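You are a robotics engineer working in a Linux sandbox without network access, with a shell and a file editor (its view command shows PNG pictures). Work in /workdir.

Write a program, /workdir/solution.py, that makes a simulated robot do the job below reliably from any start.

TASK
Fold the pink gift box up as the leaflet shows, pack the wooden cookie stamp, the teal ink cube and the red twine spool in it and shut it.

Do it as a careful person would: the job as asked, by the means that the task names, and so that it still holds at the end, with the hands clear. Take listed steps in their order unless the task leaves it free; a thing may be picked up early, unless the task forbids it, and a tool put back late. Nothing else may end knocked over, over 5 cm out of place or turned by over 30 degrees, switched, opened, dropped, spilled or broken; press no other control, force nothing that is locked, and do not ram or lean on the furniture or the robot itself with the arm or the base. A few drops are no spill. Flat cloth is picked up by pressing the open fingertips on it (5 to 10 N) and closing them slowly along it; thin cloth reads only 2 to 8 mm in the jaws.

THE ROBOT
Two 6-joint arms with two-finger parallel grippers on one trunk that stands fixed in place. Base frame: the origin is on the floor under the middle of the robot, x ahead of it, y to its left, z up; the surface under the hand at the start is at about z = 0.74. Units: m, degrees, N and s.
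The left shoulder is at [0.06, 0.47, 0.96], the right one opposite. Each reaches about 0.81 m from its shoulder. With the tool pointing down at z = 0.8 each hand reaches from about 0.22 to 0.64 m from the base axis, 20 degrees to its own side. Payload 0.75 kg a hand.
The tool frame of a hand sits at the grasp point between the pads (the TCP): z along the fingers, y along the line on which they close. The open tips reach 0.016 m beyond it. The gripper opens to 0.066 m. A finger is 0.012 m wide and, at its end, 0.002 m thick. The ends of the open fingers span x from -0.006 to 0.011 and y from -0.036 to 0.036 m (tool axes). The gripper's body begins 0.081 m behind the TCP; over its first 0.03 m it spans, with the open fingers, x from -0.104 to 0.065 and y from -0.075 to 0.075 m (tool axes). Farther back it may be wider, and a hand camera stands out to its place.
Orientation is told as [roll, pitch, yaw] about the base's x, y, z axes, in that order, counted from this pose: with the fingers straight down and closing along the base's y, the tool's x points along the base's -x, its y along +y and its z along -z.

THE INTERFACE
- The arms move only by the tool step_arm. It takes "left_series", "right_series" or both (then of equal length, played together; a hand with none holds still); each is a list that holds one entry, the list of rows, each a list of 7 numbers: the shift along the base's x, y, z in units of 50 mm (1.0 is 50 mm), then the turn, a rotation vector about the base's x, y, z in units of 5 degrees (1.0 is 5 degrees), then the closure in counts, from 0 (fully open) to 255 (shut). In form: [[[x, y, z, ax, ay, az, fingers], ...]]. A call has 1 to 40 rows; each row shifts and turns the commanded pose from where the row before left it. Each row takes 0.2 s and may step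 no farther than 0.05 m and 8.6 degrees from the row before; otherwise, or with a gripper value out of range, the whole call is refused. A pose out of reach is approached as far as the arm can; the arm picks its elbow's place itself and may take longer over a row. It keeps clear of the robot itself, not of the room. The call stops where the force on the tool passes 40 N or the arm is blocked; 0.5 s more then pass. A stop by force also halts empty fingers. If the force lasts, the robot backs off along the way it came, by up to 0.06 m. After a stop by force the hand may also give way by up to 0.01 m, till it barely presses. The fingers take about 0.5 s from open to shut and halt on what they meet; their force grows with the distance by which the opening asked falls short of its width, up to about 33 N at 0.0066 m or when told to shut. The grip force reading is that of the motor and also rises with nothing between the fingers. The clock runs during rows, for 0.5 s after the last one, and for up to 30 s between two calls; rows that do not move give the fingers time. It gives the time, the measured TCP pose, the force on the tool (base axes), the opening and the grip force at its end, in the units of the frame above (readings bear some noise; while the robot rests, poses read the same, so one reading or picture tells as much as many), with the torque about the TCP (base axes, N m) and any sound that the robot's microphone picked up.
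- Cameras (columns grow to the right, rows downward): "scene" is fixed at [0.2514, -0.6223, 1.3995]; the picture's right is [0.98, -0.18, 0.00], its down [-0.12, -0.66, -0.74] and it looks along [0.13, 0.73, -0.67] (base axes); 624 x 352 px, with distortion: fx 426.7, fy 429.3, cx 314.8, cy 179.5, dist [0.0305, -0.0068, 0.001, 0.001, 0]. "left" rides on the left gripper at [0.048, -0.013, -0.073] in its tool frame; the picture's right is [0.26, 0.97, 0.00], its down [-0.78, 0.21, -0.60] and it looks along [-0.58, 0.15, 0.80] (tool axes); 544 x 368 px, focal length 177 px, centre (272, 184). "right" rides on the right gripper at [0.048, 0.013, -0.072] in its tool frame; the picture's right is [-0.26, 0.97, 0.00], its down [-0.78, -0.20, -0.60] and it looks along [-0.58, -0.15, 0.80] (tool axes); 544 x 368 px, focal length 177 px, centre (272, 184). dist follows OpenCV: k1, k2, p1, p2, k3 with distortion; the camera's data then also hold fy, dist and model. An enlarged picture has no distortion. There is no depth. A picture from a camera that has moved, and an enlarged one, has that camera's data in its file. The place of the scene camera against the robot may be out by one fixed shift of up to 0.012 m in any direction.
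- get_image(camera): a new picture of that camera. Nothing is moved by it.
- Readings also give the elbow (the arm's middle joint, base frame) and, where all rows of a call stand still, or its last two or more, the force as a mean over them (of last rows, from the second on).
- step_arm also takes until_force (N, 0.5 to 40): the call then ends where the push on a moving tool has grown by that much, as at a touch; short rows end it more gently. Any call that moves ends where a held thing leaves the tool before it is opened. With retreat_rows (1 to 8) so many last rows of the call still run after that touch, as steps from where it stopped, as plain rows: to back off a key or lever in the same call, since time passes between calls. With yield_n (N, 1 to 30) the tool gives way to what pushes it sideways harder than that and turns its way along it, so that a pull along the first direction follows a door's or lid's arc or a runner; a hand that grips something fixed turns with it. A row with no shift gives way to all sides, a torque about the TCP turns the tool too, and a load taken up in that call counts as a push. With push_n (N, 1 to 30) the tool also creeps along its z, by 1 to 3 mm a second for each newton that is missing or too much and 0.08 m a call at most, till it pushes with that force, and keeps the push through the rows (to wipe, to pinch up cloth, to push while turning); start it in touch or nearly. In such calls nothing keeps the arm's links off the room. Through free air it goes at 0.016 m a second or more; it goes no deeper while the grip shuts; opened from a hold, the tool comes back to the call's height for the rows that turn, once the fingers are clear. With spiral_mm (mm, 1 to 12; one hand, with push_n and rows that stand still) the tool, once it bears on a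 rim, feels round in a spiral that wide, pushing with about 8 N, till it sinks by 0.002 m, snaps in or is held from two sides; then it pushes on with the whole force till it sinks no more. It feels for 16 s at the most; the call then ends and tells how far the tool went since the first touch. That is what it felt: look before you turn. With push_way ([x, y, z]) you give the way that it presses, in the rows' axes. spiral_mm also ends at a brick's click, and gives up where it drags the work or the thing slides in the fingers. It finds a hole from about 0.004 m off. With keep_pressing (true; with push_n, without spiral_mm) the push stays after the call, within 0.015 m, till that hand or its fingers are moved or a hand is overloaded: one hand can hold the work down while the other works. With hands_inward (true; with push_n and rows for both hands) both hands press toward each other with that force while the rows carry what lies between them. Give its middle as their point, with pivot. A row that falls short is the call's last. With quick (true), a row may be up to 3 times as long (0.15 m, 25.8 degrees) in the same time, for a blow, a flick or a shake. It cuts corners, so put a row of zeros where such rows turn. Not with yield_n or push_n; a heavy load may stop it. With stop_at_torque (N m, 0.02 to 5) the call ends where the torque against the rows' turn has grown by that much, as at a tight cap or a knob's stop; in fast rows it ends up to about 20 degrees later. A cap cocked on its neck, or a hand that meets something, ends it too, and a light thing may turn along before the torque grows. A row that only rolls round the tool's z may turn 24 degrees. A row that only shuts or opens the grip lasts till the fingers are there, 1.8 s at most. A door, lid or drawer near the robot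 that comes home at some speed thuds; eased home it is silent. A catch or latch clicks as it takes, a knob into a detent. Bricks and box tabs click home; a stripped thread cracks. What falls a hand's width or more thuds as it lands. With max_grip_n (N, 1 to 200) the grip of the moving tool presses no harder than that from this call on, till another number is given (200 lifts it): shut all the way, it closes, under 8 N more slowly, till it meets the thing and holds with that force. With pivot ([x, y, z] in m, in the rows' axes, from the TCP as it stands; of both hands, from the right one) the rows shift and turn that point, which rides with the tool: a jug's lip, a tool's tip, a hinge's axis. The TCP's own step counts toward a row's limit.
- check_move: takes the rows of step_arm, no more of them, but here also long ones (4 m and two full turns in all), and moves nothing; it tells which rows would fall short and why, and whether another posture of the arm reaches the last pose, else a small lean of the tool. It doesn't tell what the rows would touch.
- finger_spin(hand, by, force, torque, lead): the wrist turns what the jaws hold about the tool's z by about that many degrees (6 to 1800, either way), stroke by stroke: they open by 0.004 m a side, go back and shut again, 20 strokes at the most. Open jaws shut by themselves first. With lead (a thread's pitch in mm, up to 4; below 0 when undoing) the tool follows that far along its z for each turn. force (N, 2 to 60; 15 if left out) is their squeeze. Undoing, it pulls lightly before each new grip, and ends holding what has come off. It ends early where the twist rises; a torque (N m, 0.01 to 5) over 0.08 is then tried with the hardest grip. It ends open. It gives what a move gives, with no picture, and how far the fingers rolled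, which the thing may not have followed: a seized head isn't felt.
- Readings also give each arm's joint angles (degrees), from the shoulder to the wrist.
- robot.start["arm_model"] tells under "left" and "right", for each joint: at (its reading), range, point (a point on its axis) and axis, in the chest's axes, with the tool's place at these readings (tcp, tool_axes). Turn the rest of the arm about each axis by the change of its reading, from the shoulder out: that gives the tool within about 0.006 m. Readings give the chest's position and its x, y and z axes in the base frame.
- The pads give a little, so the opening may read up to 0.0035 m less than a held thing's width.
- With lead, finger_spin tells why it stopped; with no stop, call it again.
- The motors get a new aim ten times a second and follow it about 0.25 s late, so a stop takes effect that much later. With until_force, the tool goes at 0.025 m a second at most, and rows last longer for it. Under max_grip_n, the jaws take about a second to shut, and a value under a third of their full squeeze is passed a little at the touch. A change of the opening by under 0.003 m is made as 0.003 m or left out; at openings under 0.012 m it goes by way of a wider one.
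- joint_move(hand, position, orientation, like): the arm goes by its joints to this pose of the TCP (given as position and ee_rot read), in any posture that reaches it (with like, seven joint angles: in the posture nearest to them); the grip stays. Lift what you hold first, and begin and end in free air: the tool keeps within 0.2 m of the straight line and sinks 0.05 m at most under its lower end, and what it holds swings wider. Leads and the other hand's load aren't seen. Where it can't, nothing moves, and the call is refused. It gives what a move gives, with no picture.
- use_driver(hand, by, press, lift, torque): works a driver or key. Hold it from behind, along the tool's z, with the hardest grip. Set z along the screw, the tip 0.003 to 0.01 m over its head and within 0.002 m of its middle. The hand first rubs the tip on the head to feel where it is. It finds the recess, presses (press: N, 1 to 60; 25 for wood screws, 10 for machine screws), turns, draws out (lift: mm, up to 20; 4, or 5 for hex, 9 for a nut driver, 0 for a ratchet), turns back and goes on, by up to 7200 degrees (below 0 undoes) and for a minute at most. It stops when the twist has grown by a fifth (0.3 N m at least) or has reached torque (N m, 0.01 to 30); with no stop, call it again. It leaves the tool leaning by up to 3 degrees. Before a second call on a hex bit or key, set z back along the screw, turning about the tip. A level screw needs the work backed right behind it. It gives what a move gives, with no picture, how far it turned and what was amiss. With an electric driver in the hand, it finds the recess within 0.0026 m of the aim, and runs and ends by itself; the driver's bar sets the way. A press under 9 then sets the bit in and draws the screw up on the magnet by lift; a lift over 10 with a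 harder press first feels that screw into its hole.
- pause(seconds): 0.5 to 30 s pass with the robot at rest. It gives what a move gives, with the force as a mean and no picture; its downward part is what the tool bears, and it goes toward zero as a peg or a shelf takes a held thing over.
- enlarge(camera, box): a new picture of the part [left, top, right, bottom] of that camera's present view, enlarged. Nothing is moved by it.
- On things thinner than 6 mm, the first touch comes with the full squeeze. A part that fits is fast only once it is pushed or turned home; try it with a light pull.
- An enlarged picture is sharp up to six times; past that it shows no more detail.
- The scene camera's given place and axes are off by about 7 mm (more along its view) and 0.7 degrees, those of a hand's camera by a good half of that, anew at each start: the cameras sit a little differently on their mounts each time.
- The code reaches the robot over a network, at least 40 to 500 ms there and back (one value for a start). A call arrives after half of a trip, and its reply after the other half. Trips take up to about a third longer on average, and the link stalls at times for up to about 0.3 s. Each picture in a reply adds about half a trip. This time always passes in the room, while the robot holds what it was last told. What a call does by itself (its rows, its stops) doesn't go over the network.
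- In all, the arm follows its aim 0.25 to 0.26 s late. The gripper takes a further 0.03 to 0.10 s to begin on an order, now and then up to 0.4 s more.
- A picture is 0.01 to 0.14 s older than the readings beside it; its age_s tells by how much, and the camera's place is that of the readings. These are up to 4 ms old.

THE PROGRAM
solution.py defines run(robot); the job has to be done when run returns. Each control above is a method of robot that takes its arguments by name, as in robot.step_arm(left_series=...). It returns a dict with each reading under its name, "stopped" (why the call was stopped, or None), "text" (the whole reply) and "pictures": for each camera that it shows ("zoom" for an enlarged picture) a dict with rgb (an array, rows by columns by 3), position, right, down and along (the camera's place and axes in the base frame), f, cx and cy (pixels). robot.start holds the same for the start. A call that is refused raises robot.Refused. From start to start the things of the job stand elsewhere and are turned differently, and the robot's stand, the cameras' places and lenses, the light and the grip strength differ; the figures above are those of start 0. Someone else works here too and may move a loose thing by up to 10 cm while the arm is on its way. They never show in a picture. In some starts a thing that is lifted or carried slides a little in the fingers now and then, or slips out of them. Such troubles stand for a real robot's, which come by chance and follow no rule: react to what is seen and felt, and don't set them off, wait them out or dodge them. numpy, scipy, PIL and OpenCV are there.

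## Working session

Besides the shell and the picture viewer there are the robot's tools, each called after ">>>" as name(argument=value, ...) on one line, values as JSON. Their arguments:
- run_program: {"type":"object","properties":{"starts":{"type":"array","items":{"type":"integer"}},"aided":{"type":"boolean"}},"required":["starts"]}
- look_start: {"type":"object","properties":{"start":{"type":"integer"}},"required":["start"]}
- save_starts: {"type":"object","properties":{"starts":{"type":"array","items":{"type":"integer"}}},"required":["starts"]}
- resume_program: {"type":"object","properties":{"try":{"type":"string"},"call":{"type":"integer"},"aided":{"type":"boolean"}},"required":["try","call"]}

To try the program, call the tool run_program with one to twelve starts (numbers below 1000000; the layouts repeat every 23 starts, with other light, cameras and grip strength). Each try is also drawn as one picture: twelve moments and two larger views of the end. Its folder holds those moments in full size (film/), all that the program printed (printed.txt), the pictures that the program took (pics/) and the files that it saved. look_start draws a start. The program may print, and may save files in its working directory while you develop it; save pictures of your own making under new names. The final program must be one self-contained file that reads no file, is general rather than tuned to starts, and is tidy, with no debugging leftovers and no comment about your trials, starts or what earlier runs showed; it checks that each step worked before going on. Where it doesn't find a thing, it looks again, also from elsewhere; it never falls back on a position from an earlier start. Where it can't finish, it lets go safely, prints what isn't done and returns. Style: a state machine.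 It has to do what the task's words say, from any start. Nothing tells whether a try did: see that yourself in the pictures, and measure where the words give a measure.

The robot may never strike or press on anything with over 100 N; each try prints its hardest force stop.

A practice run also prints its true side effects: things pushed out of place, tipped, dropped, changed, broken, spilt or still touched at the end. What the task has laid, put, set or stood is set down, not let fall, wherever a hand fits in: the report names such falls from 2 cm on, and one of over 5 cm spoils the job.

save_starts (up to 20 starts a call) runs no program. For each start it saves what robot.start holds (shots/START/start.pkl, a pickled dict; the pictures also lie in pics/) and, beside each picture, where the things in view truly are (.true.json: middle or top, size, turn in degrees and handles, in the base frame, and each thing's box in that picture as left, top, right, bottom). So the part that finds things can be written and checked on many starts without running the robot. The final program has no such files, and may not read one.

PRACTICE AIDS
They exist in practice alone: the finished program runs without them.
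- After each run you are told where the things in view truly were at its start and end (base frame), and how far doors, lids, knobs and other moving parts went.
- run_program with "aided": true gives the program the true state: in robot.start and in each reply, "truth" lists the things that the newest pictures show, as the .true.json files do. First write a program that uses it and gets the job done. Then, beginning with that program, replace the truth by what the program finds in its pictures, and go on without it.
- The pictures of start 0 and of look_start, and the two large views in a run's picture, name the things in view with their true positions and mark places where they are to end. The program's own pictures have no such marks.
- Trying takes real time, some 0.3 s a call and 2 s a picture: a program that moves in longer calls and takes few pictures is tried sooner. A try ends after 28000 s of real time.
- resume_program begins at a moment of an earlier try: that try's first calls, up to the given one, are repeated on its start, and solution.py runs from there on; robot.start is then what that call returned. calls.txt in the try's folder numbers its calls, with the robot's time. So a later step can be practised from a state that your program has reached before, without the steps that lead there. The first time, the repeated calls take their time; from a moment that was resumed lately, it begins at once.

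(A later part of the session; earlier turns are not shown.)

View /workdir/runs/086_start29/film.png

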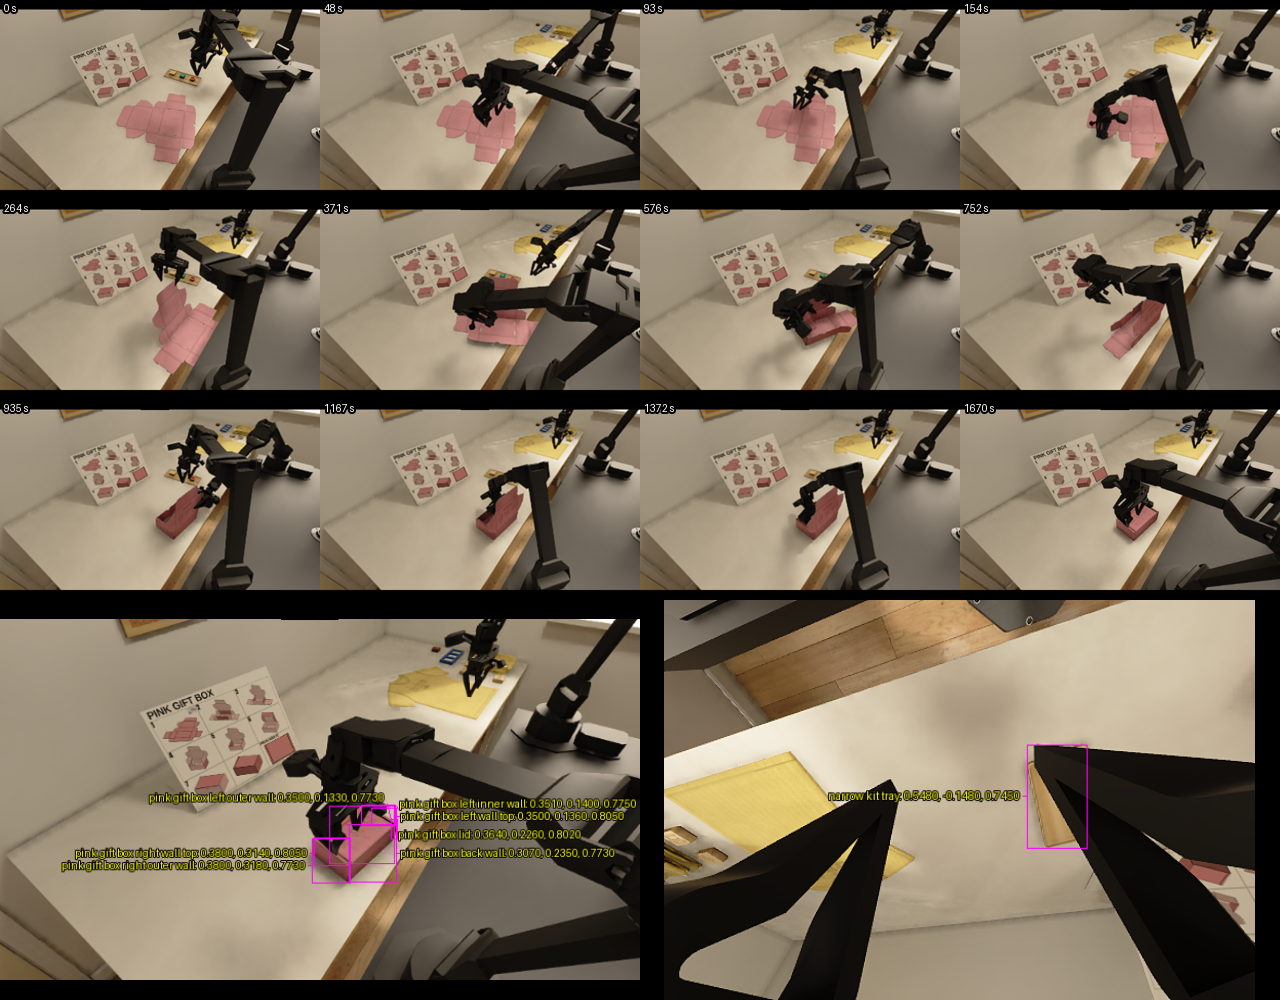

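```bash
cd /workdir; ls; wc src/*
```

```text
ckpt
dev
keep
pics
runs
shots
solution.py
src
start0
tmp
    86    361   2408 src/a_geometry.py
   165   1050   8414 src/b_arm.py
   137    866   6418 src/c_blank.py
   296   1942  15603 src/d_vision.py
    75    550   3952 src/d_witems.py
   292   1766  14700 src/e_motion.py
   626   3694  29907 src/f_moves.py
   499   2321  22940 src/g_job.py
  2176  12550 104342 total
```

```bash
cd /workdir; cat src/g_job.py
```

```text
def station(x, y, yaw):
    return np.array([x, y, np.radians(yaw)])


BACK_STATION = station(0.295, 0.24, -3)
FRONT_STATION = station(0.352, 0.245, -62)
EAR_STATIONS = {"left": station(0.368, 0.245, -32), "right": station(0.375, 0.22, -188)}
ROLL_STATIONS = {"left": FRONT_STATION, "right": EAR_STATIONS["right"]}
WING_SPOT = np.array([0.465, 0.35])        # where the left hand can work on the wing at any turn of the blank
BACK_ANGLE = 86.3
SWAYING = ("front", "back", "lid")         # creases that change without being worked on
FAR_EDGE = 0.605                           # the leaflet stands beyond this
RELAYS = [(0.26, -0.04), (0.3, -0.04), (0.26, -0.005), (0.3, -0.005), (0.35, -0.005),
          (0.27, 0.035), (0.31, 0.035), (0.35, 0.035), (0.4, 0.035)]
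SEARCH_FOCI = [("right", 0.4, -0.2), ("right", 0.52, -0.14), ("left", 0.36, 0.03), ("left", 0.42, 0.2),
               ("right", 0.35, -0.36), ("left", 0.4, 0.38), ("right", 0.55, -0.3), ("left", 0.24, 0.2)]


class Job:
    """The state machine: each state does one step, checks it and names the state to follow."""

    TRIES = 5

    def __init__(self, robot):
        self.body = Body(robot)
        self.carton = None
        self.lenses = {}                       # for each hand a view that is blind only where its fingers are
        self.hold = None                       # the right hand's grip on the lid
        self.wing_holds = {}                   # for each hand that pinches a wing, its course
        self.side = "left"                     # the side that is being folded
        self.clicks = 0                        # how many were heard before that side
        self.places = {}                       # frames of the tops of the items outside the box
        self.unpacked = list(ITEMS)
        self.visits = Counter()

    def run(self, state=None):
        state = state or self.find_box
        while state:
            state = self.step(state)

    def step(self, state):
        self.stage = (state.__name__, self.side, len(self.unpacked))
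        self.visits[self.stage] += 1
        if self.visits[self.stage] > self.TRIES * (3 if state == self.next_item else 1):
            return self.give_up(state)
        try:
            if self.hold and self.hold.arm.gap < 0.001:
                self.let_go()
            return state()
        except Exception as trouble:
            print(f"{state.__name__}: {trouble}")
            self.recover(trouble)
            return self.next_item if state in (self.fetch_item, self.stow_item) else state

    @property
    def attempt(self):
        """How often the present state has been tried before."""
        return self.visits[self.stage] - 1

    # Seeing

    def observe(self, changes=None, place=None, arm=None):
        """Measure the box. Changes give, for each crease that was worked on, its likely, least and greatest angle."""
        arm, changes = arm or self.body.left, changes or {}
        expected = self.carton.bent({name: angles[0] for name, angles in changes.items()})
        self.carton = expected = expected if place is None else expected.moved(place)
        doubts, views = {name: angles[1:] for name, angles in changes.items() if angles[1:]}, []
        for pose in self.vantages(arm, expected, list(doubts)):
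            views.append(self.body.look_from(arm, pose, self.carton))
            share, seen = track(views, expected, doubts)
            self.carton = expected.moved(seen.place).bent({name: seen.angles[name] for name in (*changes, *SWAYING)})
            if share > 0.7 and all(abs(seen.angles[name] - expected.angles[name]) < 25 for name in doubts):
                break
        if share < 0.35:
            self.carton = expected
            raise Trouble("the box is not to be seen")
        return self.carton.angles

    def vantages(self, arm, carton, names):
        """Three poses, well apart, from which a hand sees the box and the named creases best."""
        middles = [apply(carton.flap(name), [0.03, 0, 0]) for name in names]
        focus = np.mean([apply(carton.base, [0, 0, 0.03])] * max(len(names), 1) + middles, 0)
        lens = self.lenses[arm]
        options = list(self.body.lookouts(arm, carton, [focus], (14, 36), [0.215]))
        if len(options) < 6:
            options += self.body.lookouts(arm, carton, [focus], (25, 48, 60), [0.26])
        rated = sorted(options, key=lambda option: np.log(vagueness(lens, lens.riding(option[0]), carton, names))
                       + 0.4 * np.abs(option[1] - arm.aim).max())
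        chosen = []
        for pose, _ in rated:
            if all(apart(pose, other)[0] > 0.08 for other in chosen):
                chosen.append(pose)
        return chosen[:3]

    def overview(self, side, x, y, span=0.15):
        """A hand's view that shows as much as may be of the table around a point."""
        def shortfall(option):
            pose, q = option
            hidden = 1 - lens.shows(lens.project(area, lens.riding(pose))).mean()
            return 4 * hidden + pose[2, 2] + 2 * pose[2, 3] + 0.1 * np.abs(q - arm.aim).max()

        arm = self.body.arms[side]
        lens, steps = self.lenses[arm], np.linspace(-span, span, 7)
        area = np.array(list(product(x + steps, y + steps, [TABLE])))
        options = self.body.lookouts(arm, self.carton, [[x, y, TABLE]], (8, 24, 40), (0.2, 0.29))
        return self.body.look_from(arm, min(options, key=shortfall)[0], self.carton)

    def spot(self, view, item, centre, span, least=0.55):
        """Note where a view shows an item, if it does."""
        score, place = spot_item(view, item, np.array([*centre[:2], TABLE + ITEM_HEIGHT + 0.002]), span)
        if score > least:
            self.places[item] = place
        return score > least

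    def seek(self, items):
        """Look over the table till some items are found; gives the last view."""
        for side, x, y in SEARCH_FOCI:
            view = self.overview(side, x, y)
            items = [item for item in items if not self.spot(view, item, (x, y), 240)]
            self.fence()
            if not items:
                return view
            self.body.park(self.body.arms[side], self.carton)
        raise Trouble(f"the {items[0].name} is not to be seen")

    def fence(self, but=None):
        """Keep the arms clear of the items on the table."""
        self.body.blocks = [(place, np.array([0.022, 0.022, 0.003])) for item, place in self.places.items() if item != but]

    # Holding and moving the box

    def bring(self, place):
        """See that the box, with its lid up, stands at a station."""
        for _ in range(3):
            off = np.abs(self.carton.place - place)
            if off[:2].max() < 0.022 and off[2] < np.radians(7):
                break
            if self.hold and off[2] < np.radians(45):
                self.hold.shift(self.carton.place, place, 12)
            else:
                self.let_go()
                with self.handwork():
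                    carry(self.body, self.carton, [place])
            self.observe({"back": (self.carton.angles["back"], 50, 100)} if not self.hold else {}, place)

    def take_lid(self, force, height=48):
        """The right hand grips the lid over the wing that faces it."""
        if not self.hold:
            side = "left" if self.side == "right" else "right"
            self.hold = grip_lid(self.body, self.carton, side, force, height)
            self.body.wary = False
            if not 0.001 < self.body.right.gap < 0.006:
                self.let_go()
                raise Trouble("the right hand has missed the lid")
            return True

    def square_back(self):
        """Stand the back wall just short of upright: else its ears, or its own edge, get in the way of a side."""
        aim = BACK_ANGLE + np.where(self.carton.angles["back"] < BACK_ANGLE, 3, -1)
        for _ in range(4):
            if self.side == "right" or abs(self.carton.angles["back"] - BACK_ANGLE) < 2.3:
                break
            pull_upright(self.hold, self.carton, aim)
            aim += BACK_ANGLE - self.observe({"back": (BACK_ANGLE, 70, 100), "lid": (3,)})["back"]

    def let_go(self, park=True):
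        if self.hold:
            hold, self.hold = self.hold, None
            hold.let_go(0.1)
            self.body.wary = not self.wing_holds
            if park:
                self.body.park(self.body.right, self.carton)

    def clear_hand(self, arm):
        """Open a hand and draw it back."""
        self.body.press(arm, 0 * Z)
        self.body.squeeze(arm, min(arm.gap + 0.025, OPEN_GAP), 3)
        self.body.move(arm, [raised(backed(arm.target, 0.04), 0.02)], 0.06)

    def free_hands(self):
        for arm in self.body.arms.values():
            if arm not in self.wing_holds and not (self.hold and arm is self.hold.arm):
                self.clear_hand(arm)

    @contextmanager
    def handwork(self):
        """Trouble at the work frees the hands; the state's own check then tells how far the work has got."""
        try:
            yield
        except Moved:
            raise
        except Trouble as trouble:
            print(f"{self.stage[0]}: {trouble}")
            self.free_hands()

    def recover(self, trouble):
        """Free the working hands and measure the box anew."""
        try:
            if not isinstance(trouble, Moved):
                self.free_hands()
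            if len(self.lenses) == 2:
                arm = self.body.right if self.body.left in self.wing_holds else self.body.left
                self.observe(arm=arm)
        except Exception as further:
            print(f"recovering: {further}")

    def give_up(self, state):
        for arm in self.body.arms.values():
            try:
                self.clear_hand(arm)
                self.body.park(arm, self.carton)
            except Exception as trouble:
                print(f"letting go: {trouble}")
        print(f"Not done: the step {state.__name__} and those after it.")

    # States

    def find_box(self):
        views = [self.body.look(camera) for camera in ("scene", *SIDES)]
        carton = sweep(views, Carton((0.38, 0.12, 0)), PANELS, 0.3, 180, 0.03)
        self.carton = sweep(views, carton, PANELS, 0.05, 12, 0.01)
        return self.calibrate

    def calibrate(self):
        """Both hands look at the flat blank from many sides, which tells where hands and cameras truly are."""
        body, found = self.body, []
        for arm in (body.right, body.left):
            body.park(body.other(arm), self.carton)
            foci = apply(self.carton.base, np.array([(0, 130, 0), (-30, 60, 0), (130, 70, 0)]) * [MM, sign_of(arm.side) * MM, 0])
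            options = list(body.lookouts(arm, self.carton, foci, (8, 28, 45), (0.1, 0.17)))
            views = [body.look_from(arm, pose, self.carton) for pose in spread_out(options, arm.aim, 7)]
            found += [rims for view in views if (rims := lock_on(view, self.carton))]
            self.lenses[arm] = views[0]
            views[0].blind = np.minimum.reduce([view.blind for view in views])
        place, misfit = calibrate([body.left, body.right], found, self.carton.place)
        if misfit > 0.45 or min(sum(rims.view.arm is arm for rims in found) for arm in self.lenses) < 5:
            self.lenses.clear()
            return self.find_box
        for arm, lens in self.lenses.items():
            lens.pose = lens.corrected(arm.offset, arm.mount)
        self.carton = Carton(place)
        return self.find_items

    def find_items(self):
        self.seek(ITEMS)
        self.body.park(self.body.right, self.carton)
        return self.lay_out

    def lay_out(self):
        """Drag the blank till its left wing is in easy reach."""
        body, carton = self.body, self.carton
        way = WING_SPOT - apply(carton.base, [0.18, 0.106, 0])[:2]
        way[0] = min(way[0], max(FAR_EDGE - apply(carton.base, np.c_[OUTLINE, 0 * OUTLINE[:, 0]])[:, 0].max(), 0))
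        costs = []
        for courses in (pinch_courses(carton, "left wing", 54.5, -11, 40), wing_courses(carton, BACK_STATION)):
            body.choose(body.left, courses, carton, PANELS, 4)
            costs.append(body.cost)
        if max(costs) < 0.25 or np.linalg.norm(way) < 0.02:
            return self.crease_wing
        place = carton.place + [*way, 0]
        with self.handwork():
            drag(body, carton, [place])
        self.observe(place=place)
        return self.lay_out

    def crease_wing(self):
        with self.handwork():
            pinch_up(self.body, self.carton, "left wing", 54.5, -11, 40)
        angles = self.observe({"left wing": (20, 0, 40)})
        return self.raise_back if angles["left wing"] > 14 else self.lay_out

    def raise_back(self):
        course = grip_wing(self.body, self.carton, BACK_STATION)
        if course:
            self.carton = Carton(BACK_STATION, {"back": 76})
            with self.handwork():
                raise_back_wall(self.body, course, BACK_STATION)
            self.body.park(self.body.right, self.carton)
        angles = self.observe({"back": (self.carton.angles["back"], 0, 100), "left wing": (0 if course else 20, -10, 40)})
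        if angles["back"] > 62 - 6 * self.attempt:
            return self.crease_front
        return self.raise_back if angles["back"] > 12 else self.crease_wing

    def crease_front(self):
        self.let_go()
        self.bring(FRONT_STATION)
        rest = self.carton.angles["front"]
        with self.handwork():
            pinch_up(self.body, self.carton, "front", 62.7, -15, 24 if rest < 5 else 34)
        angles = self.observe({"front": (rest + 10, 0, 45), "back": (self.carton.angles["back"], 50, 90)})
        return self.erect_front if angles["front"] > 15 else self.crease_front

    def erect_front(self):
        if self.take_lid(16):
            self.observe({"back": (self.carton.angles["back"], 50, 90)})
        with self.handwork():
            erect_front_wall(self.body, self.carton)
        front = self.observe({"front": (63, 0, 90)})["front"]
        return self.set_front if front > 45 else self.erect_front if front > 12 else self.crease_front

    def set_front(self):
        self.take_lid(16)
        with self.handwork():
            push_front_wall(self.body, self.carton, 155 + 3 * self.attempt)
        ears = {side + " front ear": (-30, -60, 0) for side in SIDES}
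        if self.observe({"front": (90, 50, 110)} | ears)["front"] < 86:
            return self.set_front
        return self.fold_back_ear

    def fold_ear(self, end):
        """Tells whether the ear stays in."""
        self.bring(EAR_STATIONS[self.side])
        self.take_lid(12)
        self.square_back()
        name = f"{self.side} {end} ear"
        with self.handwork():
            push_ear(self.body, self.body.left, self.carton, self.side, end, 156 + 4 * min(self.attempt, 2))
        return self.observe({name: (85, -45, 105)})[name] > 72

    def fold_back_ear(self):
        return self.fold_front_ear if self.fold_ear("back") else self.fold_back_ear

    def fold_front_ear(self):
        return self.curl_side if self.fold_ear("front") else self.fold_front_ear

    def curl_side(self):
        self.take_lid(12)
        with self.handwork():
            curl_side(self.body, self.hold, self.carton, self.side)
        outer, top, inner = side_panels_of(self.side)[:3]
        angles = self.observe({outer: (50, 0, 80), top: (22, 0, 50), inner: (0, -15, 30)})
        return self.square_walls if angles[outer] > 35 and angles[top] + angles[inner] > 8 else self.curl_side

    def square_walls(self):
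        """Stand the front and the back wall upright, or their ears would stick up into the fold of the side."""
        self.bring(ROLL_STATIONS[self.side])
        self.take_lid(12)
        self.square_back()
        if self.carton.angles["front"] < 85:
            push_front_wall(self.body, self.carton, 97 + 5 * self.attempt)
            self.observe({"front": (88, 70, 100)})
            return self.square_walls if self.attempt < 2 else self.roll_side
        return self.roll_side

    def roll_side(self):
        outer, top, inner, *ears = side_panels_of(self.side)
        if self.body.clicks == self.clicks:
            with self.handwork():
                roll_side(self.body, self.carton, self.side)
        if self.body.clicks == self.clicks:
            self.observe({outer: (60, 20, 95), top: (50, 0, 100), inner: (45, -10, 110)})
            return self.square_walls
        rolled = {outer: (90,), top: (85,), inner: (95,), "front": (90,), "back": (90,)} | {ear: (90,) for ear in ears}
        self.observe(rolled)
        self.let_go()
        if self.side == "right":
            return self.next_item
        self.side, self.clicks = "right", self.body.clicks
        self.observe()
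        return self.fold_back_ear

    def next_item(self):
        """Decide what the first unpacked item needs."""
        if not self.unpacked:
            return self.crease_tuck
        item = self.unpacked[0]
        if item not in self.places:
            self.seek([item])
        if self.inside(self.places[item]):
            self.places.pop(self.unpacked.pop(0))
            return self.next_item
        self.fence(item)
        fetched = self.visits["fetch_item", self.side, len(self.unpacked)]
        return self.stow_item if self.stow_cost(item, self.places[item]) < 0.7 + 0.6 * fetched else self.fetch_item

    def stow_cost(self, item, place):
        self.body.choose(self.body.left, stow_courses(item, place, self.carton), self.carton)
        return self.body.cost

    def inside(self, place):
        return (np.abs(apply(inverse(self.carton.base), place[:3, 3])[:2]) < [0.045, 0.07]).all()

    def reach_item(self, arm, item, courses):
        """Hover over an item till a look bears out its place; gives the course, or None if it is gone."""
        for _ in range(3):
            before = self.places.pop(item)
            course = self.body.travel(arm, courses(before), self.carton)
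            view = self.body.look(arm.side)
            if not (self.spot(view, item, before[:3, 3], 130) or self.spot(view, item, before[:3, 3], 3, 0.28)):
                return None
            if apart(before, self.places[item])[0] < 0.012:
                return self.body.travel(arm, courses(self.places[item]), self.carton)

    def fetch_item(self):
        body, item = self.body, self.unpacked[0]
        body.park(body.left, self.carton)
        body.park(body.right, self.carton)
        relays = product(RELAYS, range(-30, 60, 15 if item.width == item.size else 30))
        relays = sorted(relays, key=lambda relay: self.stow_cost(item, relayed(self.places[item], *relay)))
        view = self.overview("right", 0.33, 0, 0.1)
        relays = [(spot, spin) for spot, spin in relays if bare_table(view, spot)][:5]
        if not relays:
            raise Trouble("there is no free spot between the hands")
        course = self.reach_item(body.right, item, lambda place: fetch_courses(item, place, relays))
        if course:
            grasp = inverse(self.places.pop(item)) @ course.grip[0].pose
            if transfer(body, body.right, item, course):
                self.places[item] = course.leave[0].pose @ inverse(grasp)
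        body.park(body.right, self.carton)
        return self.next_item

    def stow_item(self):
        body, item = self.body, self.unpacked[0]
        self.observe()
        self.bring(ROLL_STATIONS["right"])
        course = self.reach_item(body.left, item, lambda place: stow_courses(item, place, self.carton))
        if course:
            del self.places[item]
            transfer(body, body.left, item, course)
            view = self.overview("left", *apply(self.carton.base, [-0.02, 0, 0])[:2], 0.06)
            self.spot(view, item, self.carton.place, 130)
            if track([view], self.carton, {})[0] < 0.6:
                self.observe()
        return self.next_item

    def crease_tuck(self):
        self.observe()
        self.bring(ROLL_STATIONS["right"])
        if self.take_lid(10, 92):
            self.observe()
        with self.handwork():
            bend_tuck(self.body, self.carton)
        return self.fold_right_wing if self.observe({"tuck": (60, 0, 100)})["tuck"] > 40 else self.crease_tuck

    def fold_wing(self, arm, side, force):
        """Pinch a wing flat and hold the box by it; tells whether that worked."""
        name, course = side + " wing", flatten_wing(self.body, arm, self.carton, side)
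        if not 0.0045 < arm.gap < 0.011:
            self.body.go({arm: course.release + course.leave}, 0.06)
            self.observe({name: (60, -10, 110)}, arm=arm)
            return False
        self.body.press(self.body.other(arm), 0 * Z)
        self.body.press(arm, -force * Z)
        self.wing_holds[arm], self.carton = course, self.carton.bent({name: 172})
        return True

    def release_wing(self, arm, side):
        course = self.wing_holds.pop(arm)
        self.body.press(arm, 0 * Z)
        self.body.go({arm: course.release + course.leave}, 0.06)
        self.carton = self.carton.bent({side + " wing": 104})

    def fold_right_wing(self):
        if not self.fold_wing(self.body.left, "right", 16):
            return self.fold_right_wing
        self.let_go(park=False)
        self.observe({"left wing": (10, -10, 35)}, arm=self.body.right)
        return self.fold_left_wing

    def fold_left_wing(self):
        if not self.fold_wing(self.body.right, "left", 8):
            return self.fold_left_wing
        self.release_wing(self.body.left, "right")
        self.observe({"right wing": (104, 60, 120), "tuck": (self.carton.angles["tuck"], 30, 100)})
        return self.shut_lid

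    def shut_lid(self):
        body = self.body
        course = grip_corner(body, self.carton)
        if body.left.gap < 0.025:
            raise Trouble("the left hand has missed the tuck")
        self.release_wing(body.right, "left")
        swing_lid_shut(body, course)
        body.park(body.right, self.carton)
        return self.check_lid

    def check_lid(self):
        lid = self.observe({"tuck": (90,), "lid": (90, 0, 95)})["lid"]
        self.body.park(self.body.left, self.carton)
        print("The box is packed and shut." if lid > 85 else "Not done: the lid is not shut.")


def spread_out(options, start, count):
    """Of some poses with their joint angles, so many that differ most, in an order that keeps the way short."""
    angles = np.array([q for _, q in options])
    weighted = angles * [2, 2, 2, 1, 1.3, 0.6]
    picks = [cdist([start], angles).argmin()]
    while len(picks) < count:
        picks.append(cdist(weighted[picks], weighted).min(0).argmax())
    order = picks[:1]
    while len(order) < len(set(picks)):
        order.append(min(set(picks) - set(order), key=lambda k: np.abs(angles[k] - angles[order[-1]]).max()))
    return [options[k][0] for k in order]


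def run(robot):
    Job(robot).run()
```

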